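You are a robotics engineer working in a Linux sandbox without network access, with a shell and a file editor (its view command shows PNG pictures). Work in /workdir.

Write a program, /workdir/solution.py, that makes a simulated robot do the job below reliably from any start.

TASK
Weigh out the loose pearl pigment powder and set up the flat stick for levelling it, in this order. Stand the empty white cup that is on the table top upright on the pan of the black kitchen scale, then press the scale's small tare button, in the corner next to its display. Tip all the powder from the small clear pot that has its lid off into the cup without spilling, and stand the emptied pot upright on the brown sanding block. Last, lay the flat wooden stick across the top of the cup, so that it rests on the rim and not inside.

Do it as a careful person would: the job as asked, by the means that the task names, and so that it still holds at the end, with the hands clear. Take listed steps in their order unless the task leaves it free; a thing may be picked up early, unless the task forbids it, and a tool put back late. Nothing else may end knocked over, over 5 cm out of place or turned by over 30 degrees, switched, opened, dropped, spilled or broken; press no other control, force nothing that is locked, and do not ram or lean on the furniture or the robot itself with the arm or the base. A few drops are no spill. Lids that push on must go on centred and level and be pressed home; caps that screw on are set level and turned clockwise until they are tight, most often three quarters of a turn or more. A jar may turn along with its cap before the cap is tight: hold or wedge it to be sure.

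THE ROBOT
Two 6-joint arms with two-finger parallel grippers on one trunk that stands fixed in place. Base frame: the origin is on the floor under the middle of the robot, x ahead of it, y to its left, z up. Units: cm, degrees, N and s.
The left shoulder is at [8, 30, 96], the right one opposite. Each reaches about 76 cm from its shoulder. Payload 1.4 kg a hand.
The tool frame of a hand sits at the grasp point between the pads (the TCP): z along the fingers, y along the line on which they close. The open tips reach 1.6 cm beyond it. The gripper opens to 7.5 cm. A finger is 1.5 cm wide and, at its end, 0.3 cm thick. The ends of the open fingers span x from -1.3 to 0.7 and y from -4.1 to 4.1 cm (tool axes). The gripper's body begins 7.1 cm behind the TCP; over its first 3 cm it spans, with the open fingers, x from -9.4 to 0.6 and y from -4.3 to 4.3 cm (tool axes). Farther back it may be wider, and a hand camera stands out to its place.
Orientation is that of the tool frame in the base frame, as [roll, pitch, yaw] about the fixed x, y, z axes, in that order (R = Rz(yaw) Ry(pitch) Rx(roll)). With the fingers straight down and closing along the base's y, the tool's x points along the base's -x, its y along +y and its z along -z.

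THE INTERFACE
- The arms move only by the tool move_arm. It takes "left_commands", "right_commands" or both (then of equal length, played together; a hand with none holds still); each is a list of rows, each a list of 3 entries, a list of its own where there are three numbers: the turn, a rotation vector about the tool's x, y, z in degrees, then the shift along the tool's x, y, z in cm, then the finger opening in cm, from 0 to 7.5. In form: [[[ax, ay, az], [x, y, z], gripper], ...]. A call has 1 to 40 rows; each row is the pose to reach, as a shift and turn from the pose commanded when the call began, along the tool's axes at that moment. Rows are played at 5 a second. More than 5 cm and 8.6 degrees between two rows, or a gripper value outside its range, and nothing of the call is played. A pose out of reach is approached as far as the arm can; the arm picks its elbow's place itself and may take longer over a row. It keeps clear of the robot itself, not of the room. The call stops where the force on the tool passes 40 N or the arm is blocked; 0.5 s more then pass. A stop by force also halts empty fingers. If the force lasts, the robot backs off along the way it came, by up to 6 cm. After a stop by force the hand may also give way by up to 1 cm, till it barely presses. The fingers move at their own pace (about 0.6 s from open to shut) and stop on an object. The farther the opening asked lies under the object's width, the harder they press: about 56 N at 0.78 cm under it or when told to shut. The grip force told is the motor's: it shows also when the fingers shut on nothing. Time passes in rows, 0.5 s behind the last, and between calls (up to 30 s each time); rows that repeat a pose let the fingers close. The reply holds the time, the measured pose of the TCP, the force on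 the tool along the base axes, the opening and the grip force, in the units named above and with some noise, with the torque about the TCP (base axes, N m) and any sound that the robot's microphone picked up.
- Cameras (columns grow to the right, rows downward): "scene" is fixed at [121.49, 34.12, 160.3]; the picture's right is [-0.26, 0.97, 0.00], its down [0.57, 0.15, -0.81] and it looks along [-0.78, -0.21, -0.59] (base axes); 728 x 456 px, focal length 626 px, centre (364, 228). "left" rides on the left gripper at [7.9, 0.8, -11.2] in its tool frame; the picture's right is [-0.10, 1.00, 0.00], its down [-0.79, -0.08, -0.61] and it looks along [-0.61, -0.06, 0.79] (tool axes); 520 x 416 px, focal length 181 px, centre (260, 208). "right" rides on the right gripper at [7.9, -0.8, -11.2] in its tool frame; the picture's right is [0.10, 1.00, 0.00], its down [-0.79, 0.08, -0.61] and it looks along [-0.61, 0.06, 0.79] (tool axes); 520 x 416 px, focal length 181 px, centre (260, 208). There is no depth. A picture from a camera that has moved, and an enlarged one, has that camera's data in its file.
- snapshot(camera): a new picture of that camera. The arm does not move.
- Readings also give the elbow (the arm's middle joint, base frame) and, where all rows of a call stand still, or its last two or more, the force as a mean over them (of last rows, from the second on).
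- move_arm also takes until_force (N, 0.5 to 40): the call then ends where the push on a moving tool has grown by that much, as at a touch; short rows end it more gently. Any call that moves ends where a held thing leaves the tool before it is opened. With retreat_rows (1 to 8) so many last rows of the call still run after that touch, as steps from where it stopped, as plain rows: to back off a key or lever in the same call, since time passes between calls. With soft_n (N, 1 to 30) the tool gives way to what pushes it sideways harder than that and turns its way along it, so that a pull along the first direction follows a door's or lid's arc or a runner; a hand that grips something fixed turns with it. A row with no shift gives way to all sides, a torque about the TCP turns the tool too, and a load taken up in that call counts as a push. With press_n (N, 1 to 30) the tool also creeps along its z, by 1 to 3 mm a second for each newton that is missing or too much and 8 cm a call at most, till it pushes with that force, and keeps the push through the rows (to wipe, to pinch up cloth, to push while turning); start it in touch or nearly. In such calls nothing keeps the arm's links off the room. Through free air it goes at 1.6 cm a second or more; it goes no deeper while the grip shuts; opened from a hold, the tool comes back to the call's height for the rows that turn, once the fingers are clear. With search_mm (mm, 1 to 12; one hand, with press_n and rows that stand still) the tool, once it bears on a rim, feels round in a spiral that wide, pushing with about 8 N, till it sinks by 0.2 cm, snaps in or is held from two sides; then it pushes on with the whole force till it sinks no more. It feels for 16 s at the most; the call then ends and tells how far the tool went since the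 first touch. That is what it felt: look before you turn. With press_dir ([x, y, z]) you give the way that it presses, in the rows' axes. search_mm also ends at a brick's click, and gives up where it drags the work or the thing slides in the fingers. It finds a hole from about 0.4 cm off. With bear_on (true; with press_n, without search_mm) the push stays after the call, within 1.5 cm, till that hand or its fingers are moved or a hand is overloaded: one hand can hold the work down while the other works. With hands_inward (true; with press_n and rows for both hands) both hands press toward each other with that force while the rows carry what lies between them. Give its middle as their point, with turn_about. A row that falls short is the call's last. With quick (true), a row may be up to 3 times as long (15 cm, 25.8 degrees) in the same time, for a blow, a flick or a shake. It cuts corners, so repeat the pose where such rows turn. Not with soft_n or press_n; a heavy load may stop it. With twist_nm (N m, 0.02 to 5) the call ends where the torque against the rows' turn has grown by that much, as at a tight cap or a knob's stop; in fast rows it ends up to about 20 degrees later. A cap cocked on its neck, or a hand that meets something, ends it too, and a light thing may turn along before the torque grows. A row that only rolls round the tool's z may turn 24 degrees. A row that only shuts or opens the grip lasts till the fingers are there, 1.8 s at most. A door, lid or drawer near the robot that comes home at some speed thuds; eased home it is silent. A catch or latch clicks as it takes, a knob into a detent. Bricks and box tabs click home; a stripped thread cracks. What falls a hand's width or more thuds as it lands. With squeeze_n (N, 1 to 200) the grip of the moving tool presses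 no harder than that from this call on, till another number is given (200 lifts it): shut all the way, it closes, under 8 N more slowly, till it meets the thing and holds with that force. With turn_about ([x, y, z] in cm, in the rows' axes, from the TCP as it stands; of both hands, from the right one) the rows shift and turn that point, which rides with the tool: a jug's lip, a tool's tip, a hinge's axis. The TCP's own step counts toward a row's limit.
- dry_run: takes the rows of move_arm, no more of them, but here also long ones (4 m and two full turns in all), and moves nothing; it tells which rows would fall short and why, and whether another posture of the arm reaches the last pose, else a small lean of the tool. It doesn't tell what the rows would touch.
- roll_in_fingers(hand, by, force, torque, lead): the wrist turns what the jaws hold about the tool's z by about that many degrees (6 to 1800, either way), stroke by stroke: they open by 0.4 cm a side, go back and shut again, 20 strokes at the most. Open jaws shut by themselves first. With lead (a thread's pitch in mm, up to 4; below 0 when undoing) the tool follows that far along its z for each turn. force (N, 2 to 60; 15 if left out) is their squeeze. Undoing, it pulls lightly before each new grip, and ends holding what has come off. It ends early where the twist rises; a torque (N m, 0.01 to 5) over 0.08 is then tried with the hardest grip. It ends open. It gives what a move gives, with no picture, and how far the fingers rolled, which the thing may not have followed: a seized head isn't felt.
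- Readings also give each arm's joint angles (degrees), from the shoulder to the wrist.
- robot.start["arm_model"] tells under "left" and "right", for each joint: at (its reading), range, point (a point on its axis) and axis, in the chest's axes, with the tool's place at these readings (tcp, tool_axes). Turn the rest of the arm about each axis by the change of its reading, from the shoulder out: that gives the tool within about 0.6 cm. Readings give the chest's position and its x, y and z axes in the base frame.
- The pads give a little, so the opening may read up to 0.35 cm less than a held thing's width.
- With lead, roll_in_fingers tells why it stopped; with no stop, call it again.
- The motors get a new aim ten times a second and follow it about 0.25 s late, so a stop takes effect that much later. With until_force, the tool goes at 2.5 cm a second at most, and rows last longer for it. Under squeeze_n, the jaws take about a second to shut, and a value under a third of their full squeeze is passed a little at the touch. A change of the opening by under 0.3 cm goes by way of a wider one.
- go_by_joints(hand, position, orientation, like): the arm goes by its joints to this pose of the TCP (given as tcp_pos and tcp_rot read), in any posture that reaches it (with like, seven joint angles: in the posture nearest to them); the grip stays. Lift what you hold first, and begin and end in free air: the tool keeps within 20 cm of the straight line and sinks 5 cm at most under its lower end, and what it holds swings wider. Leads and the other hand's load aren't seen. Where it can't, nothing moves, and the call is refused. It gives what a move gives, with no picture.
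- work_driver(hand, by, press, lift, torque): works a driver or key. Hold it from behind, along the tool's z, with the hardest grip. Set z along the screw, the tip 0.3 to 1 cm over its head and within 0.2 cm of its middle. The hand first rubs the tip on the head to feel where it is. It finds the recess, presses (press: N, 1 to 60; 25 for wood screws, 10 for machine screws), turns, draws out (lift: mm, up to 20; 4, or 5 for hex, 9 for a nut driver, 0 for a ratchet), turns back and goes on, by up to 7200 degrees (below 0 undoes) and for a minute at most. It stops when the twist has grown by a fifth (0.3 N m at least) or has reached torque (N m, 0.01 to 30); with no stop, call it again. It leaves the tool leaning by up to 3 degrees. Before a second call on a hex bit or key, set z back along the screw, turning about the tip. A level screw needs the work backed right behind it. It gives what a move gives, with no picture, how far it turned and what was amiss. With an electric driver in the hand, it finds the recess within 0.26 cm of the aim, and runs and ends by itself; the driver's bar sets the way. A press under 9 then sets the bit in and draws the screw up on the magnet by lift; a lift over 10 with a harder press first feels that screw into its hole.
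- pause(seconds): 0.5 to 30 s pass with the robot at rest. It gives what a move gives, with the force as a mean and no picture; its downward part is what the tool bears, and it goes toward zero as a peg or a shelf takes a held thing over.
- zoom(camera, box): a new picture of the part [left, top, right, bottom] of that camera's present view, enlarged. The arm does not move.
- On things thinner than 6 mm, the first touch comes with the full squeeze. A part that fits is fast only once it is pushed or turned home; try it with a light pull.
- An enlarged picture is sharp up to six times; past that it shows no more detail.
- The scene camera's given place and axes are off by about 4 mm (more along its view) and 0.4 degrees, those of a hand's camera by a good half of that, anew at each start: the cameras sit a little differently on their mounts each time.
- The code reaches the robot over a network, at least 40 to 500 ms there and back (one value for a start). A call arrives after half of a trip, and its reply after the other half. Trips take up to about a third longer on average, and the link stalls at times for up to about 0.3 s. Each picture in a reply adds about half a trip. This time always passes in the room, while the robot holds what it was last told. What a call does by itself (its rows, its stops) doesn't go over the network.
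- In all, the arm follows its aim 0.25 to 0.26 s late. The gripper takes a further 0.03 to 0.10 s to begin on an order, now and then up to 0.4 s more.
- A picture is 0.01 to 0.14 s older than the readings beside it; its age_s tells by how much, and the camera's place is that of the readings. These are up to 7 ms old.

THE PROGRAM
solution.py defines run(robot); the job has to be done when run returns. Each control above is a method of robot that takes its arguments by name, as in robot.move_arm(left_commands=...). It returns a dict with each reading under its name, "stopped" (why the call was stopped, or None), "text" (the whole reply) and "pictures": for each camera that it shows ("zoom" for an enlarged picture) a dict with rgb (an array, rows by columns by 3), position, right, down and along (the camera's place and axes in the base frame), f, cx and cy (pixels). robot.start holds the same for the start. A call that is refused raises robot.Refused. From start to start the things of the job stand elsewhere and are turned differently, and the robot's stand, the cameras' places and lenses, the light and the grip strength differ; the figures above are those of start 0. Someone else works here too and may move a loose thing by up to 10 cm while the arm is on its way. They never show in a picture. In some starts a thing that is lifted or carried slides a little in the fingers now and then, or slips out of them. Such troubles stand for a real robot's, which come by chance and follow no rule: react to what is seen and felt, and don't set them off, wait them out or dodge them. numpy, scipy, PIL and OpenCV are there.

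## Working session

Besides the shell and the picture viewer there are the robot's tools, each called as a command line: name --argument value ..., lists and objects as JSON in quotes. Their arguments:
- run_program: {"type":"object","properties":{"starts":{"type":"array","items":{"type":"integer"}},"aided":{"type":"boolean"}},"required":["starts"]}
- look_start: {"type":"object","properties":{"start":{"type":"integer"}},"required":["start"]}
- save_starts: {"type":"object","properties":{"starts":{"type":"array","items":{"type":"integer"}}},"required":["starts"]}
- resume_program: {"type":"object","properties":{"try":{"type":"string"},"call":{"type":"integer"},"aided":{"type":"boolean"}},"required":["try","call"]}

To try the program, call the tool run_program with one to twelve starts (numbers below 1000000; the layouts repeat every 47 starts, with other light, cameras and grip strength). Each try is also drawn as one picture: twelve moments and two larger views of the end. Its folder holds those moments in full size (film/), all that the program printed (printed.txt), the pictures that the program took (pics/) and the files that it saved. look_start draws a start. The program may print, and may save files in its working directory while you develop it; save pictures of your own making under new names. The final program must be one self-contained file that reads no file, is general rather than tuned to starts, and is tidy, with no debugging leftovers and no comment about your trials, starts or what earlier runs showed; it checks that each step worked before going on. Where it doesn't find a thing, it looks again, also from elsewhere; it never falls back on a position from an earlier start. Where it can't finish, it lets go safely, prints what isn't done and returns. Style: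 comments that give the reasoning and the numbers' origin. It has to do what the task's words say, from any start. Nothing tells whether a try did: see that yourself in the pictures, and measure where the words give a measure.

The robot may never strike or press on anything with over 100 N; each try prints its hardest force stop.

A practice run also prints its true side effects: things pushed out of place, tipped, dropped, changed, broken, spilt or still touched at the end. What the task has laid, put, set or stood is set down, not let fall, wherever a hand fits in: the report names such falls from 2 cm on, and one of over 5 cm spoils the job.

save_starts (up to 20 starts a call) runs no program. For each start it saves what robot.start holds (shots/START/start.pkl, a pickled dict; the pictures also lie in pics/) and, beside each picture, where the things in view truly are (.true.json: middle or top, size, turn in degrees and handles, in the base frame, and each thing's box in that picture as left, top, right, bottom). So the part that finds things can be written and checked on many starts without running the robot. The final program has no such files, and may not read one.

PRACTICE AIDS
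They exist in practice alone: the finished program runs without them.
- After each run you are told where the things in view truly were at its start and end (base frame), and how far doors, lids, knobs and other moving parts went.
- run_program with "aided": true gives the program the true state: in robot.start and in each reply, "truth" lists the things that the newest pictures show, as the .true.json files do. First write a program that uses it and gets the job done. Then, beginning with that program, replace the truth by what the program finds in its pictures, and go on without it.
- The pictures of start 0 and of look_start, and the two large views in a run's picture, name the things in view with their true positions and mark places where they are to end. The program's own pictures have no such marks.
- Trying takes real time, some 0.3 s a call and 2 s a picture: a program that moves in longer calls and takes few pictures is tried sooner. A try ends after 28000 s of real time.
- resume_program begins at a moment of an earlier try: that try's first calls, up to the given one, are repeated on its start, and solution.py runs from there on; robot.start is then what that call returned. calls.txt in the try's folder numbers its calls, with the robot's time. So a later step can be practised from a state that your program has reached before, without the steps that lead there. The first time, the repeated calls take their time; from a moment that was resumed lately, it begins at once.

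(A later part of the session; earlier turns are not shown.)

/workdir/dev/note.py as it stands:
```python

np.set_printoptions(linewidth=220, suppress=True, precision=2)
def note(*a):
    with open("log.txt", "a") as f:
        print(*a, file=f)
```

```bash
cd /workdir && cat dev/build.sh && wc -l dev/parts/* && cat dev/parts/10_geo* dev/parts/20_arm*
```

```text
cd /workdir; cat dev/parts/10_geo.py dev/note.py $(ls dev/parts/*.py | grep -v 10_geo) dev/hooks.py > solution.py; python3 -c "import ast;ast.parse(open('solution.py').read())"
   89 dev/parts/10_geo.py
  180 dev/parts/20_arm.py
  102 dev/parts/25_view.py
  143 dev/parts/30_cal.py
  227 dev/parts/35_things.py
  201 dev/parts/40_plan.py
   55 dev/parts/42_pour.py
  106 dev/parts/80_eyes.py
  413 dev/parts/90_job.py
 1516 total
import cv2
import numpy as np
from scipy.optimize import least_squares
from scipy.spatial.distance import cdist
from scipy.spatial.transform import Rotation

BENCH = 90.0
FAR = 87.0
UP = np.array([0.0, 0.0, 1.0])


class Trouble(Exception):
    """A step that cannot be finished."""


class Lost(Exception):
    """The thing is no longer in the fingers."""


class Hindered(Exception):
    """The thing is still held, but the step has to begin again."""


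def turn(vector):
    """Rotation matrices of rotation vectors in degrees (one or many)."""
    vector = np.asarray(vector, float)
    flat = Rotation.from_rotvec(vector.reshape(-1, 3), degrees=True).as_matrix()
    return flat.reshape(vector.shape + (3,))


def about(axis, angle):
    """Rotation matrices about the coordinate axis 0, 1 or 2."""
    return turn(np.multiply.outer(angle, np.eye(3)[axis]))


def turn_of(matrix):
    """Rotation vectors, in degrees, of rotation matrices or poses."""
    return Rotation.from_matrix(matrix[..., :3, :3]).as_rotvec(degrees=True)


def pose(rotation=np.eye(3), place=(0, 0, 0)):
    place = np.asarray(place, float)
    out = np.zeros(np.broadcast_shapes(rotation.shape[:-2], place.shape[:-1]) + (4, 4))
    out[..., :3, :3], out[..., :3, 3], out[..., 3, 3] = rotation, place, 1
    return out


def shifted(frame, by):
    return pose(place=by) @ frame


def apply(frame, points):
    """Points (m, 3) of a frame, or of many frames, in the outer axes."""
    return np.asarray(points, float) @ np.swapaxes(frame[..., :3, :3], -1, -2) + frame[..., None, :3, 3]


def heading(angle):
    angle = np.radians(angle)
    return np.stack([np.cos(angle), np.sin(angle), 0 * angle], -1)


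def bearing(vector):
    return np.degrees(np.arctan2(vector[..., 1], vector[..., 0]))


def wrap(angle):
    return (angle + 180) % 360 - 180


def grid(*axes):
    return np.stack(np.meshgrid(*axes, indexing="ij"), -1).reshape(-1, len(axes)).astype(float)


def pointing(yaw, pitch, roll=0.0):
    """Tool axes with the fingers `pitch` degrees from straight down, towards `yaw`."""
    return about(2, yaw) @ about(1, 180 - pitch) @ about(2, roll)


def blend(a, b, n):
    """n poses along the straight line from a (left out) to b."""
    t = np.arange(1, n + 1)[:, None] / n
    return pose(a[:3, :3] @ turn(t * turn_of(np.linalg.inv(a) @ b)), a[:3, 3] + t * (b - a)[:3, 3])


def line(a, b, step=1.0):
    """The straight way from a to b in steps of `step` cm (or three times as many degrees)."""
    size = max(np.linalg.norm((b - a)[:3, 3]), np.linalg.norm(turn_of(np.linalg.inv(a) @ b)) / 3)
    return blend(a, b, int(size / step) + 1)


JOINTS = [0, 1, 3, 4, 5, 6]
SLACK = np.array([0.25, 0.55, 0.45, 0.25, 0.3, 0.3])


def hand_balls(gap):
    """The hand as balls (x, y, z, radius) in the tool frame."""
    balls = []
    for z, back, thick in [(1.3, -0.6, 0.5), (0.5, -1.2, 0.6), (-0.5, -2.0, 0.9), (-2, -3.2, 1.6),
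                           (-3.8, -5.3, 2.4), (-5.8, -9.2, 3.0)]:
        r = thick / 2
        for x in np.linspace(0.7 - r, back + r, int((0.7 - back) / (1.6 * r + 0.3)) + 1):
            balls += [(x, side * (gap / 2 + r), z, r) for side in (-1, 1)]
    balls += [(x, y, -8.4, 1.7) for x in (-0.9, -4.4, -7.9) for y in (-3, 0, 3)]
    balls += [(-4.4, 0, z, 3.1) for z in (-11, -14, -17)]
    balls += [(x, 0, -12.2, 1.0) for x in (0, 2, 4, 6)]
    balls += [(8.6, y, -12.1, 1.8) for y in (-0.8, 0.8)]
    return np.array(balls)


class Arm:
    def __init__(self, robot, side):
        self.robot, self.side, self.reply = robot, side, robot.start
        self.out = 1 if side == "left" else -1
        self.grip, self.slack = 7.5, np.zeros(6)
        self.offset, self.sag, self.rise = np.zeros(6), np.zeros(6), 0.0
        model, chest = robot.start["arm_model"][side], np.array(robot.start["chest position"])
        self.low, self.high = np.array(model["range"])[JOINTS].T
        self.zero = np.array(model["at"])[JOINTS]
        self.points = np.array(model["point"])[JOINTS] + chest
        self.axes = np.array(model["axis"])[JOINTS]
        tool = pose(Rotation.from_matrix(np.transpose(model["tool_axes"])).as_matrix(), model["tcp"] + chest)
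        upright = np.array([0, 0, 0, 0, 90.0, 0])
        links = self.links(upright)
        self.tool = links[-1] @ tool
        self.points = np.array([apply(f, [p])[0] for f, p in zip(links, self.points)])
        self.axes = np.round([f[:3, :3] @ a for f, a in zip(links, self.axes)])
        self.zero = upright
        self.base = self.points[0]
        self.wrist = np.array([self.points[5, 0], self.base[1], self.points[4, 2]])

    def links(self, q):
        frame, out = np.eye(4), []
        for j, (point, axis) in enumerate(zip(self.points, self.axes)):
            rotation = turn(np.multiply.outer(q[..., j] - self.zero[j], axis))
            frame = frame @ pose(rotation, point - rotation @ point)
            out.append(frame)
        return out

    def forward(self, q):
        return self.links(q)[-1] @ self.tool

    def inverse(self, frame):
        hand = frame @ np.linalg.inv(self.tool)
        wrist = apply(hand, [self.wrist])[..., 0, :] - self.base
        swing = bearing(wrist)
        lean, yaw, roll = Rotation.from_matrix(about(2, -swing) @ hand[..., :3, :3]).as_euler("YXZ").T
        chain = np.diff(np.vstack([self.points[:4], self.wrist]), axis=0)
        foot, upper, fore, last = chain[:, 2] + 1j * chain[:, 0]
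        w = wrist[..., 2] + 1j * np.hypot(wrist[..., 0], wrist[..., 1]) - foot - last * np.exp(1j * lean)
        cosine = (abs(w) ** 2 - abs(upper) ** 2 - abs(fore) ** 2) / (2 * abs(upper * fore))
        elbow = np.arccos(np.clip(cosine, -1, 1)) - np.angle(fore / upper)
        shoulder = np.angle(w / (upper + fore * np.exp(1j * elbow)))
        q = np.degrees(np.stack([np.radians(swing) * self.axes[0, 2], shoulder, elbow, lean - shoulder - elbow,
                                 yaw * self.axes[4, 0], roll * self.axes[5, 2]], -1))
        q[..., 3] = wrap(q[..., 3])
        return q + self.zero, abs(upper) + abs(fore) - abs(w)

    def levers(self, q):
        links = self.links(q)
        centre = apply(links[-1] @ self.tool, [(-4.4, 0, -10)])[..., 0, :]
        return np.stack([(np.cross(centre - apply(f, [p])[..., 0, :], -UP) * (f[..., :3, :3] @ a)).sum(-1)
                         for f, p, a in zip(links, self.points, self.axes)], -1)

    def true_pose(self, q):
        return shifted(self.forward(q + self.offset + self.sag * self.levers(q)), self.rise * UP)

    def readings_for(self, frames):
        q = self.inverse(shifted(frames, -self.rise * UP))[0] - self.offset
        return q - self.sag * self.levers(q)

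    def ease(self, frames):
        """Room left to the reach, in cm; 3 degrees to a joint's end count as 1 cm."""
        q, spare = self.inverse(frames)
        q = q - self.offset
        return np.minimum(spare, (np.minimum(q - self.low, self.high - q).min(-1) - 2) / 3)

    def balls(self, frames, gap):
        """Hand, wrist and forearm at these tool poses, as (centres, radii)."""
        links = self.links(self.inverse(frames)[0])
        elbow, knuckle = self.points[2], self.points[3]
        hand = hand_balls(gap)
        parts = [apply(frames, hand[:, :3]),
                 apply(links[2], elbow + np.outer([0, 0.25, 0.5, 0.75, 1], knuckle - elbow)),
                 apply(links[3], [self.points[4] + (-1.5, 0, 0), self.points[4] + (-0.5, 0, -4.5)])]
        return np.concatenate(parts, -2), np.r_[hand[:, 3], [4.0] * 5, 3.7, 3.7]

    def body(self):
        """The whole arm as it stands, as balls a little larger than life."""
        centres, radii = self.balls(self.now, self.gap)
        elbow = centres[-7]
        limbs = np.concatenate([np.linspace(self.base, elbow, 10), np.linspace(elbow, centres[-3], 10)])
        return np.concatenate([centres, limbs]), np.r_[radii + 0.35, [5.0] * 20]

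    @property
    def q(self):
        rotation = Rotation.from_euler("xyz", self.reply[self.side + "_tcp_rot"], degrees=True).as_matrix()
        read = self.inverse(pose(rotation, self.reply[self.side + "_tcp_pos"]))[0]
        joints = np.array(self.reply[self.side + "_joint angles"])[JOINTS]
        return read if abs(read - joints).max() < 0.3 else joints

    @property
    def now(self):
        return self.true_pose(self.q)

    @property
    def gap(self):
        return self.reply[self.side + "_finger_gap"]

    def rows(self, joints):
        """The present aim and the rows to command for these joint readings."""
        here = self.q
        rows = [self.forward(here + self.slack)]
        for goal in joints:
            pace = np.interp(min(here[2], goal[2]), [40, 75], [1.5, 8])
            for q in np.linspace(here, goal, int(abs(goal[2] - here[2]) / pace) + 2)[1:]:
                self.slack = np.clip(self.slack + q - here, -SLACK, SLACK)
                rows.extend(line(rows[-1], self.forward(q + self.slack), 2.7))
                here = q
        return np.array(rows)

    def follow(self, frames):
        return play({self: self.readings_for(np.asarray(frames))})

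    def go(self, *goals, step=1.0, within=None):
        """Along straight lines through these poses; `within` (cm) has the last one corrected that finely."""
        done = self.follow(np.concatenate([line(a, b, step) for a, b in zip((self.now,) + goals, goals)]))
        return done and (within is None or self.settle(goals[-1], within))

    def settle(self, goal, within=0.15):
        for k in range(3):
            note("  settle", k, (self.now - goal)[:3, 3])
            if np.linalg.norm((self.now - goal)[:3, 3]) < within:
                break
            if not self.follow([goal]):
                return False
        return True

    def fingers(self, opening, rows=5, squeeze=200, steps=1):
        openings = list(np.linspace(self.gap, opening, steps + 1)[1:].clip(0, 7.5)) + [opening] * rows
        self.grip = opening
        commands = [[[0, 0, 0], [0, 0, 0], float(g)] for g in openings]
        self.reply = self.robot.move_arm(**{self.side + "_commands": commands}, squeeze_n=squeeze)
        return self.gap

    def polar(self, swing, distance, height, pitch, yaw=0, roll=0):
        place = self.base + distance * heading(swing)
        place[2] = height
        return pose(pointing(swing + yaw, pitch, roll), place)



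def play(moves):
    """Play joint readings on one arm or on both; False if the robot stopped short."""
    rows = {arm: arm.rows(joints) for arm, joints in moves.items()}
    count = max(len(r) for r in rows.values())
    for k in range(1, count, 40):
        commands = {}
        for arm, r in rows.items():
            steps = r[np.minimum(np.arange(k - 1, min(k + 40, count)), len(r) - 1)]
            steps = np.linalg.inv(steps[0]) @ steps[1:]
            commands[arm.side + "_commands"] = [[turn_of(s).tolist(), s[:3, 3].tolist(), float(arm.grip)] for s in steps]
        reply = arm.robot.move_arm(**commands)
        for arm in moves:
            arm.reply = reply
            arm.slack = arm.slack * (not reply["stopped"])
        if reply["stopped"]:
            note("stopped", reply["stopped"])
            return False
    return True
```

```bash
cd /workdir && cat dev/parts/25_view* dev/parts/30_cal*
```

```text
class View:
    """A picture with the best known pose of its camera (x right, y down, z along)."""

    def __init__(self, picture, correct, arm=None):
        self.arm, self.shape = arm, picture["rgb"].shape[:2]
        axes = np.transpose([picture[k] for k in ("right", "down", "along")])
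        self.given = pose(Rotation.from_matrix(axes).as_matrix(), picture["position"])
        self.frame = correct(self.given)
        self.lens = np.array([[picture["f"], 0, picture["cx"] - 0.5], [0, picture["f"], picture["cy"] - 0.5], [0, 0, 1]])
        rgb = np.float32(picture["rgb"])
        sample = rgb[::4, ::4].reshape(-1, 3)
        palest = sample[sample[:, 2] >= np.percentile(sample[:, 2], 85)]
        self.colour = rgb / np.median(palest, axis=0).clip(20)
        self.rgb = np.uint8((200 * self.colour).clip(0, 255))
        self.depth = np.full(self.shape, 1e3, np.float32)
        self.maps = {}

    @property
    def eye(self):
        return self.frame[:3, 3]

    @property
    def hidden(self):
        return self.depth < 1e3

    def project(self, points, frame=None):
        frame = self.frame if frame is None else frame
        p = (points - frame[:3, 3]) @ (frame[:3, :3] @ self.lens.T)
        depth = np.maximum(p[..., 2], 0.5)
        return np.where(p[..., 2:] > 0.5, p[..., :2] / depth[..., None], -1e4), depth

    def rays(self, pixels):
        pixels = np.asarray(pixels, float)
        return np.concatenate([pixels, np.ones_like(pixels[..., :1])], -1) @ (self.frame[:3, :3] @ np.linalg.inv(self.lens)).T

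    def on_level(self, pixels, z):
        rays = self.rays(pixels)
        return self.eye + rays * ((z - self.eye[2]) / rays[..., 2:])

    def homography(self, corner, cell):
        """From the pixels of a plan (rows along x, columns along y) to the picture."""
        plan = np.column_stack([(0, cell, 0), (cell, 0, 0), corner - self.eye])
        return self.lens @ self.frame[:3, :3].T @ plan

    def plan(self, image, corner, cell, shape, border=cv2.BORDER_CONSTANT):
        return cv2.warpPerspective(image, self.homography(corner, cell), shape[::-1],
                                   flags=cv2.INTER_LINEAR | cv2.WARP_INVERSE_MAP, borderMode=border)

    def cover(self, points, radii):
        """Note that these balls, and no others, hide what lies behind them."""
        pixels, depths = self.project(points)
        self.depth = np.full(self.shape, 1e3, np.float32)
        for k in np.argsort(-depths):
            if depths[k] > radii[k] + 0.5 and abs(pixels[k]).max() < 5e3:
                size = int(self.lens[0, 0] * radii[k] / depths[k])
                cv2.circle(self.depth, pixels[k].astype(int).tolist(), size, depths[k] + 0.8, -1)

    def edges(self, blur):
        """Edge directions as unit vectors at twice their angle, so that light and dark sides count alike."""
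        if blur not in self.maps:
            sigma = max(0.7, blur / 4)
            smooth = [cv2.GaussianBlur(np.sqrt(self.colour), (0, 0), s) for s in (sigma, 3 * sigma + 1)]
            square, soft = (((cv2.Sobel(s, -1, 0, 1) - 1j * cv2.Sobel(s, -1, 1, 0)) ** 2).sum(2) for s in smooth)
            power = abs(square)
            sharp = (power - 1.5 * abs(soft)).clip(0)
            grain = 3 * np.percentile(power[::3, ::3], 35) + 0.002
            unit = square / (power + 1e-9) * sharp / (0.7 * sharp + 0.3 * cv2.dilate(sharp, np.ones((3, 3))) + grain)
            field = cv2.GaussianBlur(np.float32(np.dstack([unit.real, unit.imag])), (0, 0), blur) * blur ** 0.7
            self.maps[blur] = field / np.linalg.norm(field, axis=2, keepdims=True).clip(1)
        return self.maps[blur]

    def paint(self, name, per_cm):
        """How far, from 0 to 1, each pixel has the named colour."""
        size = 2 * int(0.3 * per_cm + 1) + 1 if name == "line" else 0
        if (name, size) not in self.maps:
            red, _, blue = np.moveaxis(cv2.GaussianBlur(self.colour, (0, 0), 0.55), 2, 0) + 0.02
            warmth, light = 1 - blue / red, np.maximum(red, blue)
            if name == "line":
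                terms = [(0.95 - light / cv2.morphologyEx(light, cv2.MORPH_CLOSE, np.ones((size, size)))) / 0.25, (0.6 - light) / 0.15]
            else:
                terms = {"dark": [(0.55 - light) / 0.2, (0.45 - warmth) / 0.15],
                         "pale": [(light - 0.25) / 0.15, (0.22 - abs(warmth)) / 0.08],
                         "warm": [(light - 0.25) / 0.1, (warmth - 0.1) / 0.1]}[name]
            self.maps[name, size] = np.float32(np.prod(np.clip(terms, 0, 1), axis=0))
        return self.maps[name, size]

    def sees(self, points):
        """The pixels of these points, and whether they are in the picture and not hidden."""
        pixels, depth = self.project(points)
        pixels = np.float32(pixels)
        return pixels, cv2.remap(self.depth, pixels, None, cv2.INTER_NEAREST) > depth


def mosaic(tiles):
    """One picture of the four quarter zooms (by rows); each has its own exposure, evened out at the seams."""
    def joined(a, b):
        return np.hstack([a, b * np.median((a[:, -1] + 1.0) / (b[:, 0] + 1.0))])

    rows = [joined(a["rgb"], b["rgb"]).swapaxes(0, 1) for a, b in (tiles[:2], tiles[2:])]
    return dict(tiles[0], rgb=joined(*rows).swapaxes(0, 1))


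def speckles(rgb, size):
    blue = cv2.GaussianBlur(rgb[..., 2], (0, 0), 0.6)
    return np.clip(1 - blue / (cv2.medianBlur(blue, size) + 1.0), -0.05, 0.3).astype(np.float32)


def bare_bench(rgb, valid, size, margin):
    smooth = cv2.medianBlur(rgb, size).astype(np.float32)
    value = smooth.max(2)
    pale = valid & (value > 0.55 * np.percentile(value[valid], 85)) & (value - smooth.min(2) < 0.22 * value)
    return cv2.erode(pale.astype(np.uint8), np.ones((margin, margin))) > 0


class BenchMap:
    CORNER, CELL, SHAPE = np.array([25.0, -85.0, BENCH]), 0.15, (600, 1130)

    def __init__(self, view):
        self.source = view.frame
        flat = view.plan(view.rgb, self.CORNER, self.CELL, self.SHAPE, cv2.BORDER_REPLICATE)
        seen = view.plan(np.float32(~view.hidden), self.CORNER, self.CELL, self.SHAPE) > 0.5
        self.valid = bare_bench(flat, seen, 21, 13)
        self.spots = speckles(flat, 25) * self.valid
        self.front = self.CORNER[0] + self.CELL * np.argmax(self.valid.mean(1) > 0.15) - 1.5

    def scores(self, view, spots, reach, half, blur):
        height, width = view.shape
        warp = view.homography(self.CORNER, self.CELL)
        fine = cv2.warpPerspective(self.spots, np.array([[2, 0, 0.5], [0, 2, 0.5], [0, 0, 1]]) @ warp, (2 * width, 2 * height))
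        rays = view.rays(np.indices((width, height)).T)
        valid = cv2.warpPerspective(np.uint8(self.valid), warp, (width, height), flags=cv2.INTER_NEAREST) > 0
        valid &= (rays[..., 2] < -0.22 * np.linalg.norm(rays, axis=2)) & ~view.hidden
        expected = cv2.GaussianBlur(cv2.resize(fine, (width, height), interpolation=cv2.INTER_AREA) * valid, (0, 0), blur)
        seen = np.pad(cv2.GaussianBlur(spots, (0, 0), blur), reach)
        seen += np.random.default_rng(0).normal(0, 0.002, seen.shape).astype(np.float32)
        valid[:half], valid[-half:], valid[:, :half], valid[:, -half:] = 0, 0, 0, 0
        corners = cv2.goodFeaturesToTrack(expected, 160, 0.01, 10, mask=np.uint8(valid), blockSize=7)
        corners = np.zeros((0, 2), int) if corners is None else corners.reshape(-1, 2).astype(int)
        maps = [cv2.matchTemplate(seen[v - half:v + half + 2 * reach + 1, u - half:u + half + 2 * reach + 1],
                                  expected[v - half:v + half + 1, u - half:u + half + 1], cv2.TM_CCOEFF_NORMED)
                for u, v in corners]
        return corners, np.array(maps)

    def match(self, view, rough):
        """Spots of the map and the pixels that show them; moves view.frame to fit."""
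        height, width = view.shape
        downward = view.rays(np.indices((width, height)).T)[..., 2] < -0.1
        if (downward & ~view.hidden).mean() < 0.05:
            return None
        spots, expected_eye = speckles(view.rgb, 19) * bare_bench(view.rgb, downward & ~view.hidden, 15, 9), view.eye
        if rough:
            corners, maps = self.scores(view, spots, 40, 20, 1.6)
            if len(corners) < 10:
                return None
            votes = np.clip([cv2.dilate(m, np.ones((5, 5))) - 0.3 for m in maps], 0, 1) ** 2
            turns = grid(*[np.arange(-9.6, 10, 0.8)] * 3)
            turns = turn(turns[np.linalg.norm(turns, axis=1) < 10])
            p = view.rays(corners) @ view.frame[:3, :3] @ turns @ view.lens.T
            at = np.round(p[..., :2] / p[..., 2:] - corners + 40).astype(int)
            inside, at = ((at >= 0) & (at <= 80)).all(2), at.clip(0, 80)
            total = (votes[np.arange(len(corners)), at[..., 1], at[..., 0]] * inside).sum(1)
            view.frame = view.frame @ pose(turns[total.argmax()])
        for reach, half, blur in [(8, 14, 1.0), (3, 12, 0.7), (2, 12, 0.7)]:
            points, pixels = [], []
            for corner, m in zip(*self.scores(view, spots, reach, half, blur)):
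                v, u = np.unravel_index(m.argmax(), m.shape)
                if m[v, u] > 0.55 and min(u, v) > 0 and max(u, v) < 2 * reach:
                    peak = [0.5 * (a - c) / (a - 2 * b + c - 1e-9) for a, b, c in (m[v, u - 1:u + 2], m[v - 1:v + 2, u])]
                    points.append(view.on_level(corner, BENCH))
                    pixels.append(corner + np.array([u, v]) - reach + peak)
            if len(points) < 10:
                return None
            points, pixels = np.array(points), np.array(pixels)

            def misfit(x):
                frame = view.frame @ nudge(x)
                return np.r_[(view.project(points, frame)[0] - pixels).ravel(), (frame[:3, 3] - expected_eye) / 2]

            fit = least_squares(misfit, np.zeros(6), loss="cauchy", f_scale=1.0 if reach > 4 else 0.4)
            view.frame = view.frame @ nudge(fit.x)
        good = np.linalg.norm(fit.fun[:-3].reshape(-1, 2), axis=1) < 0.8
        return (points[good], pixels[good]) if good.sum() >= 10 and good.mean() > 0.6 else None


def nudge(x):
    return pose(turn(x[:3]), x[3:6])


class Calibration:
    SCENE = [0.4, 0.4, 0.4, 0.4, 0.4, 0.8]
    ARM = [0.6, 0.6, 0.8, 3, 3, 3] + [0.001, 0.012, 0.012, 0.03, 0.03, 0.01] + [0.25] * 3 + [0.2, 0.2, 0.3]

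    def __init__(self, arms):
        self.arms, self.map, self.records = arms, None, []
        self.spread = np.array(self.SCENE + self.ARM * len(arms))
        self.x = np.zeros(len(self.spread))
        self.adopt(self.x)

    def adopt(self, x):
        x = x * self.spread
        self.scene = nudge(x[:6])
        for arm, part in zip(self.arms, x[6:].reshape(len(self.arms), -1)):
            arm.offset, arm.sag, arm.mount, arm.rise = part[:6], part[6:12], nudge(part[12:]), 0.0

    def count(self, arm):
        return sum(record["arm"] is arm for record in self.records)

    def add(self, arm, view):
        q, believed = arm.q, view.frame
        matched = self.map.match(view, rough=self.count(arm) < 4)
        found, view.frame = view.frame, believed
        if matched is None:
            note("no match", arm.side)
            return False
        points, pixels = matched
        base = view.project(points, found)[0]
        slope = np.array([(view.project(points, found @ nudge(d))[0] - base).ravel() / 0.01 for d in 0.01 * np.eye(6)]).T
        doubt = 0.4 ** 2 * np.linalg.inv(slope.T @ slope) + np.diag([0.12] * 3 + [0.07] * 3) ** 2
        weights = np.linalg.inv(np.linalg.cholesky(doubt)) @ np.linalg.pinv(slope)
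        source = self.map.source
        self.records.append({"arm": arm, "q": q, "view": view, "seat": np.linalg.inv(arm.forward(q)) @ view.given,
                             "rays": (points - source[:3, 3]) @ source[:3, :3], "pixels": pixels, "weights": weights})
        return True

    def misfits(self, x):
        self.adopt(x)
        scene, out = self.map.source @ self.scene, []
        for arm in self.arms:
            records = [r for r in self.records if r["arm"] is arm]
            tools = arm.true_pose(np.array([r["q"] for r in records])) if records else []
            for record, tool in zip(records, tools):
                rays = record["rays"] @ scene[:3, :3].T
                points = scene[:3, 3] + rays * ((BENCH - scene[2, 3]) / rays[:, 2:])
                pixels = record["view"].project(points, tool @ record["seat"] @ arm.mount)[0]
                out.append(record["weights"] @ (pixels - record["pixels"]).ravel())
        return np.concatenate(out + [x])

    def solve(self):
        fit = least_squares(self.misfits, self.x, loss="soft_l1", f_scale=2.0, ftol=1e-3)
        self.x = fit.x
        self.adopt(self.x)
        note("cal", [len(r["pixels"]) for r in self.records], np.linalg.norm(fit.fun[:-len(self.x)].reshape(-1, 6), axis=1))
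```

```bash
cd /workdir && cat dev/parts/35_things*
```

```text
SIZES = {"cup": (4.4, 4.4, 9.5), "pot": (2.8, 2.8, 4.4), "tin": (5.4, 5.4, 11.8), "lid": (2.75, 2.75, 1.1),
         "block": (5.5, 3.1, 3.0), "stick": (10.0, 1.25, 0.2), "scale": (11.0, 8.5, 1.8)}
ROUND = ("cup", "pot", "tin", "lid")
TAPER = {"cup": 0.155}
LYING = {"cup": 81, "pot": 95}
PAN, BUTTON, DISPLAY = (1.8, 0, 1.8), (-8.6, -5.5, 2.1), (-8.5, 0, 1.8)
RESTS_ON = {"cup": ("scale",), "pot": ("tin", "block", "scale"), "stick": ("tin", "cup", "scale", "block")}
ENOUGH = {"cup": 0.22, "pot": 0.03, "tin": 0.2, "lid": 0.25, "block": 0.25, "stick": 0.22, "scale": 0.17}
SURE, RAISED = 0.2, 0.12


class Thing:
    def __init__(self, kind, frame, score=1.0):
        self.kind, self.frame, self.score = kind, frame, score
        self.size = SIZES[kind]

    def at(self, point):
        return apply(self.frame, [point])[0]

    @property
    def foot(self):
        return self.frame[:3, 3]

    @property
    def top(self):
        return self.at(self.size[2] * UP)

    @property
    def yaw(self):
        return bearing(self.frame[:3, 0])

    @property
    def lies(self):
        return self.frame[2, 2] < 0.5

    def turned_like(self, other):
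        """The same thing with its axes, as far as its symmetry allows, along those of another."""
        by = bearing(other.frame[:3, 0] @ self.frame[:3, :3])
        return Thing(self.kind, self.frame @ pose(about(2, by if self.kind in ROUND else 180 * round(by / 180))), self.score)

    def shift_from(self, other):
        """How far its ends lie from another's."""
        return max(np.linalg.norm(self.at((x, 0, 0)) - other.at((x, 0, 0))) for x in (-self.size[0], self.size[0]))

    def distance(self, points):
        local = (points - self.foot) @ self.frame[:3, :3]
        length, width, height = self.size
        if self.kind in ROUND:
            taper = TAPER.get(self.kind, 0) * np.clip(height - local[..., 2], 0, height)
            side = np.hypot(local[..., 0], local[..., 1]) - length + taper
        else:
            x, y = abs(local[..., 0]) - length, abs(local[..., 1]) - width
            side = np.hypot(x.clip(0), y.clip(0)) + np.maximum(x, y).clip(max=0)
        rise = abs(local[..., 2] - height / 2) - height / 2
        return np.hypot(side.clip(0), rise.clip(0)) + np.maximum(side, rise).clip(max=0)

    def solid(self, step=1.0):
        """Points all through the thing, about `step` apart, in its own frame."""
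        length, width, height = self.size
        points = grid(*[np.linspace(a, b, int((b - a) / step) + 2) for a, b in ((-length, length), (-width, width), (0, height))])
        return points[self.distance(apply(self.frame, points)) < 0.2 * step]


def strokes(points):
    """The pieces (..., n, 2, 3) of a line through the points."""
    return np.stack([points[..., :-1, :], points[..., 1:, :]], -2)


def rounded(length, width, corner, z, n, centre=(0, 0)):
    """A rectangle with round corners, as n strokes of one length."""
    angle = np.arange(2.5, 360, 5)
    line = corner * heading(angle) + np.sign(heading(angle)) * (length - corner, width - corner, 0) + (*centre, z)
    line = np.vstack([line, line[:1]])
    run = np.r_[0, np.linalg.norm(np.diff(line, axis=0), axis=1).cumsum()]
    return strokes(np.transpose([np.interp(np.linspace(0, run[-1], n + 1), run, c) for c in line.T]))


def looks(kind, eyes):
    """What a thing shows to cameras at these places of its frame: its edges, and (colour, share, points)."""
    length, width, height = SIZES[kind]
    taper = TAPER.get(kind, 0)
    facing, away, above = bearing(eyes)[:, None], np.hypot(eyes[:, :1], eyes[:, 1:2]), eyes[:, 2:]

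    def wall(radius, z, across, whole=False):
        """Points of a round wall; `across` runs from -1 to 1 between its two outlines."""
        half = np.degrees(np.arccos(np.clip((radius + taper * (above - z)) / away, -0.9, 0.9)))
        angle = facing + across * np.where(whole, 180, half)
        return np.asarray(radius)[..., None] * heading(angle) + np.asarray(z)[..., None] * UP

    def ring(radius, z, n, whole=False):
        return strokes(wall(radius, z, np.linspace(-1, 1, n + 1), whole))

    def end(radius, z, n):
        """The outline of a round end: its far half if the end faces the camera, else its near half."""
        far = (above - z) * (z - height / 2) > 0
        return strokes(radius * heading(facing + 180 * far + np.linspace(-80, 80, n + 1)) + z * UP)

    def sides(low, high, n):
        radius, z = np.linspace(low, high, n + 1).T
        return np.concatenate([strokes(wall(radius, z, side)) for side in (-1, 1)], 1)

    def border(by, z, n):
        return rounded(length + by, width + by, width / 2, z, n)[:, 0]

    if kind == "cup":
        across, z = grid(np.linspace(-0.7, 0.7, 5), [2, 4, 6, 8.5]).T
        edges = [ring(4.28, 9.42, 36, above > 9.42), ring(3.8, 6.15, 10), ring(2.85, 0.1, 8), sides((2.9, 0.4), (3.65, 5.8), 5), sides((3.85, 6.4), (4.15, 9.1), 3)]
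        paints = [("pale", 0.4, wall(2.8 + taper * z, z, across)), ("pale", 0.3, wall(3.6, 9.0, np.linspace(-1, 1, 16), above > 9.0))]
    elif kind == "pot":
        through_mouth = above > 3.22 + 0.23 * away
        edges = [ring(2.65, 3.22, 28, through_mouth), end(2.45, 4.4, 12), end(2.6, 0.12, 12), sides((2.78, 0.7), (2.78, 2.4), 3)]
        band = wall(2.65, 3.22, np.linspace(-1, 1, 30), through_mouth)
        paints = [("dark", 0.4, band), ("line", 0.4, band)]
    elif kind == "tin":
        edges = [ring(5.3, 11.8, 28, above > height), ring(5.35, 0.2, 14), sides((5.3, 1), (5.3, 11), 7)]
        paints = [("warm", 0.5, wall(5.3, 10.5, np.linspace(-0.8, 0.8, 12))), ("warm", -0.5, wall(5.3, 5, np.linspace(-0.8, 0.8, 6)))]
    elif kind == "lid":
        edges = [ring(2.7, 1.1, 20, True), ring(2.75, 0, 10)]
        paints = [("dark", 0.5, rounded(1.8, 1.8, 1.8, 1.1, 8)[:, 0]), ("dark", -0.5, rounded(4, 4, 4, 0.5, 12)[:, 0])]
    elif kind == "block":
        top = rounded(length, width, 0.3, height, 36)
        outward = np.cross(top[:, 1] - top[:, 0], UP)
        near = (eyes @ outward.T > (top[:, 0] * outward).sum(1))[..., None, None]
        edges = [top - 0 * near, top - near * (height - 0.15) * UP]
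        paints = [("warm", 0.7, grid(np.linspace(-4.8, 4.8, 5), [-2.4, 0, 2.4], [height])), ("warm", -0.7, border(3.0, 1.5, 16))]
    elif kind == "stick":
        edges = [rounded(length, width, width, 0.1, 60)]
        paints = [("warm", 0.7, grid(np.linspace(-9.2, 9.2, 9), [-0.6, 0.6], [0.1])), ("warm", -0.4, border(0.9, 0.1, 20))]
    else:
        edges = [rounded(length, width, 2.0, height, 48), rounded(1.22, 3.02, 0.01, height, 24, (-8.5, 0)),
                 rounded(0.85, 0.85, 0.85, 2.05, 10, BUTTON[:2])]
        paints = [("dark", 0.6, grid(np.linspace(-10, 10, 5), np.linspace(-7.5, 7.5, 4), [height])), ("dark", -0.6, border(2.5, 0.9, 20)),
                  ("pale", 0.2, grid([-8.5], [-2.4, 2.4], [height]))]
    return np.concatenate(edges, -3), paints


def likeness(kind, frames, views, coarse=0.1, colours=True):
    """(How well the views show such a thing at each pose, how much of it is in sight); `coarse` is the misfit allowed."""
    sums, counts = 0, 0
    for view in views:
        eyes = ((view.eye - frames[:, :3, 3])[:, None] @ frames[:, :3, :3])[:, 0]
        distance = np.linalg.norm(eyes, axis=1)
        per_cm = view.lens[0, 0] / np.median(distance)
        edges, paints = looks(kind, eyes)
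        ends = apply(frames, edges.reshape(edges.shape[:-3] + (-1, 3)))
        pixels, seen = view.sees((ends[:, 0::2] + ends[:, 1::2]) / 2)
        along = view.project(ends)[0] @ (1, 1j)
        along = (along[:, 1::2] - along[:, 0::2]) ** 2
        field = cv2.remap(view.edges(2.0 ** np.clip(round(np.log2(coarse * per_cm)), 0, 3)), pixels, None, cv2.INTER_LINEAR)
        terms = [((field[..., 0] * along.real + field[..., 1] * along.imag) / (abs(along) + 1e-9), seen)]
        for name, share, points in paints * colours:
            pixels, seen = view.sees(apply(frames, points))
            terms.append((share * (cv2.remap(view.paint(name, per_cm), pixels, None, cv2.INTER_LINEAR) - (share > 0)), seen))
        weight = 1.0 if kind in ROUND else np.clip((eyes[:, 2] - SIZES[kind][2]) / distance / 0.15 - 1, 0, 1)
        sums = sums + weight * np.array([(value * seen).mean(1) for value, seen in terms])
        counts = counts + weight * np.array([seen.mean(1) for _, seen in terms])
    score = (sums / np.maximum(counts, 0.05)).sum(0) * np.minimum(1, counts[0] / 0.5)
    return score - 0.3 * np.clip(1 - counts[0] / 0.25, 0, 1), counts[0]


def refine(kind, frame, views, spread):
    """The best pose near this one; `spread` is the doubt about its turn and place, along the base's axes."""
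    random, mean, sigma = np.random.default_rng(0), np.zeros(6), np.ones(6)
    spread = np.array(spread, float)
    reach = spread * np.r_[[np.radians(max(SIZES[kind]))] * 3, 1, 1, 1]

    def moved(by):
        return pose(turn(by[..., :3]) @ frame[:3, :3], frame[:3, 3] + by[..., 3:])

    for _ in range(9):
        trials = (mean + sigma * random.normal(size=(40 * np.count_nonzero(spread), 6))) * (spread > 0)
        scores = likeness(kind, moved(trials * spread), views, 0.5 * (sigma * reach).max())[0] - 0.003 * (trials ** 2).sum(1)
        best = trials[np.argsort(-scores)[:len(trials) // 8]]
        mean, sigma = best.mean(0), 0.25 * sigma + 0.75 * best.std(0)
    return Thing(kind, moved(mean * spread), likeness(kind, moved(mean * spread)[None], views)[0][0])


def search(kind, centre, radius, views, others, front, lying=False):
    """The likeliest poses, best first, of a thing that stands within `radius` of a place."""
    step, turn_step, span = {"scale": (1.2, 8, 88), "block": (1.0, 15, 90), "stick": (0.7, 4, 90), "pot": (0.3, 0, 0)}.get(kind, (0.5, 0, 0))
    if lying:
        step, turn_step, span = 1.4 * step, 15, 180
    feet = grid(*[np.arange(-radius, radius + step, step)] * 2, [0])
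    feet = feet[np.linalg.norm(feet, axis=1) <= radius] + (*centre[:2], BENCH)
    feet = feet[(feet[:, 0] > front) & (feet[:, 0] < FAR)]
    for other in sorted(others, key=lambda thing: thing.top[2]):
        inside = other.distance(feet * (1, 1, 0) + (other.top[2] - 0.05) * UP)
        if other.kind in RESTS_ON.get(kind, ()) and not (lying and other.kind == "tin"):
            feet[inside < 0, 2] = other.top[2]
        if other.kind != "stick" and kind not in RESTS_ON.get(other.kind, ()):
            apart = (feet[:, 2] >= other.top[2]) | (feet[:, 2] + SIZES[kind][2] < other.foot[2])
            feet = feet[apart | (inside > SIZES[kind][1] - 1)]
    if kind == "stick":
        sights = [(view.paint("warm", 1), *view.sees(feet[None])) for view in views]
        warm = [seen & (cv2.remap(paint, pixels, None, cv2.INTER_LINEAR) > 0.1) for paint, pixels, seen in sights]
        feet = feet[(np.any(warm, 0) | ~np.any([seen for _, _, seen in sights], 0) & (radius < 20))[0]]
    if not len(feet):
        return []
    stances = pose(about(2, np.arange(-span, span + 1, turn_step or 1)))
    if lying:
        stances = stances @ pose(about(1, LYING[kind]), (-SIZES[kind][2] / 2, 0, 2.8))
    scores = np.concatenate([likeness(kind, shifted(stances, part[:, None]).reshape(-1, 4, 4), views, 0.35 * step)[0]
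                             for part in np.array_split(feet, len(feet) * len(stances) // 1500 + 1)]).reshape(len(feet), -1)
    frames, scores = shifted(stances[scores.argmax(1)], feet), scores.max(1) + RAISED * (feet[:, 2] > BENCH + 8)
    found = []
    for _ in range(6):
        k = scores.argmax()
        found.append(refine(kind, frames[k], views, [0, 0, turn_step / 2, step / 2, step / 2, 0]))
        apart = (feet - feet[k]) @ frames[k, :3, :3] / (SIZES[kind][0] / SIZES[kind][1], 1, 1)
        scores[np.linalg.norm(apart, axis=1) < 3 * step] = -9
    return sorted(found, key=lambda thing: -thing.score - RAISED * (thing.foot[2] > BENCH + 8))


def search_held(kind, expected, tool, views):
    """The likeliest pose of a held thing, which may have slid along the pads and swivelled between them."""
    turn_step, spread = {"cup": (4, [3, 3, 0, 0.4, 0.4, 0.4]), "pot": (7.5, [1.5, 1.5, 0, 0.2, 0.2, 0.2]),
                         "stick": (2, [1, 1, 2, 0.5, 0.5, 0.1])}[kind]
    near = refine(kind, expected, views, spread)
    slides = grid(np.arange(-3.5, 3.6, 0.5), [0], np.arange(-3.5, 3.6, 0.5), np.arange(-32, 33, turn_step))
    frames = tool @ pose(about(1, slides[:, 3]), slides[:, :3]) @ np.linalg.inv(tool) @ expected
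    between = Thing(kind, np.eye(4)).distance(apply(np.linalg.inv(frames) @ tool, [(0, 0, 0)])[:, 0]) < 1.0
    scores, shown = likeness(kind, frames, views, 0.3)
    scores = scores * np.sqrt(shown) - 0.02 * np.linalg.norm(slides[:, :3], axis=1) - 0.003 * abs(slides[:, 3]) - 9 * ~between
    far = max((refine(kind, frames[k], views, spread) for k in np.argsort(-scores)[:3]), key=lambda thing: thing.score)
    return far if far.score > near.score + (0.25 if kind == "pot" else 0.08) else near
```

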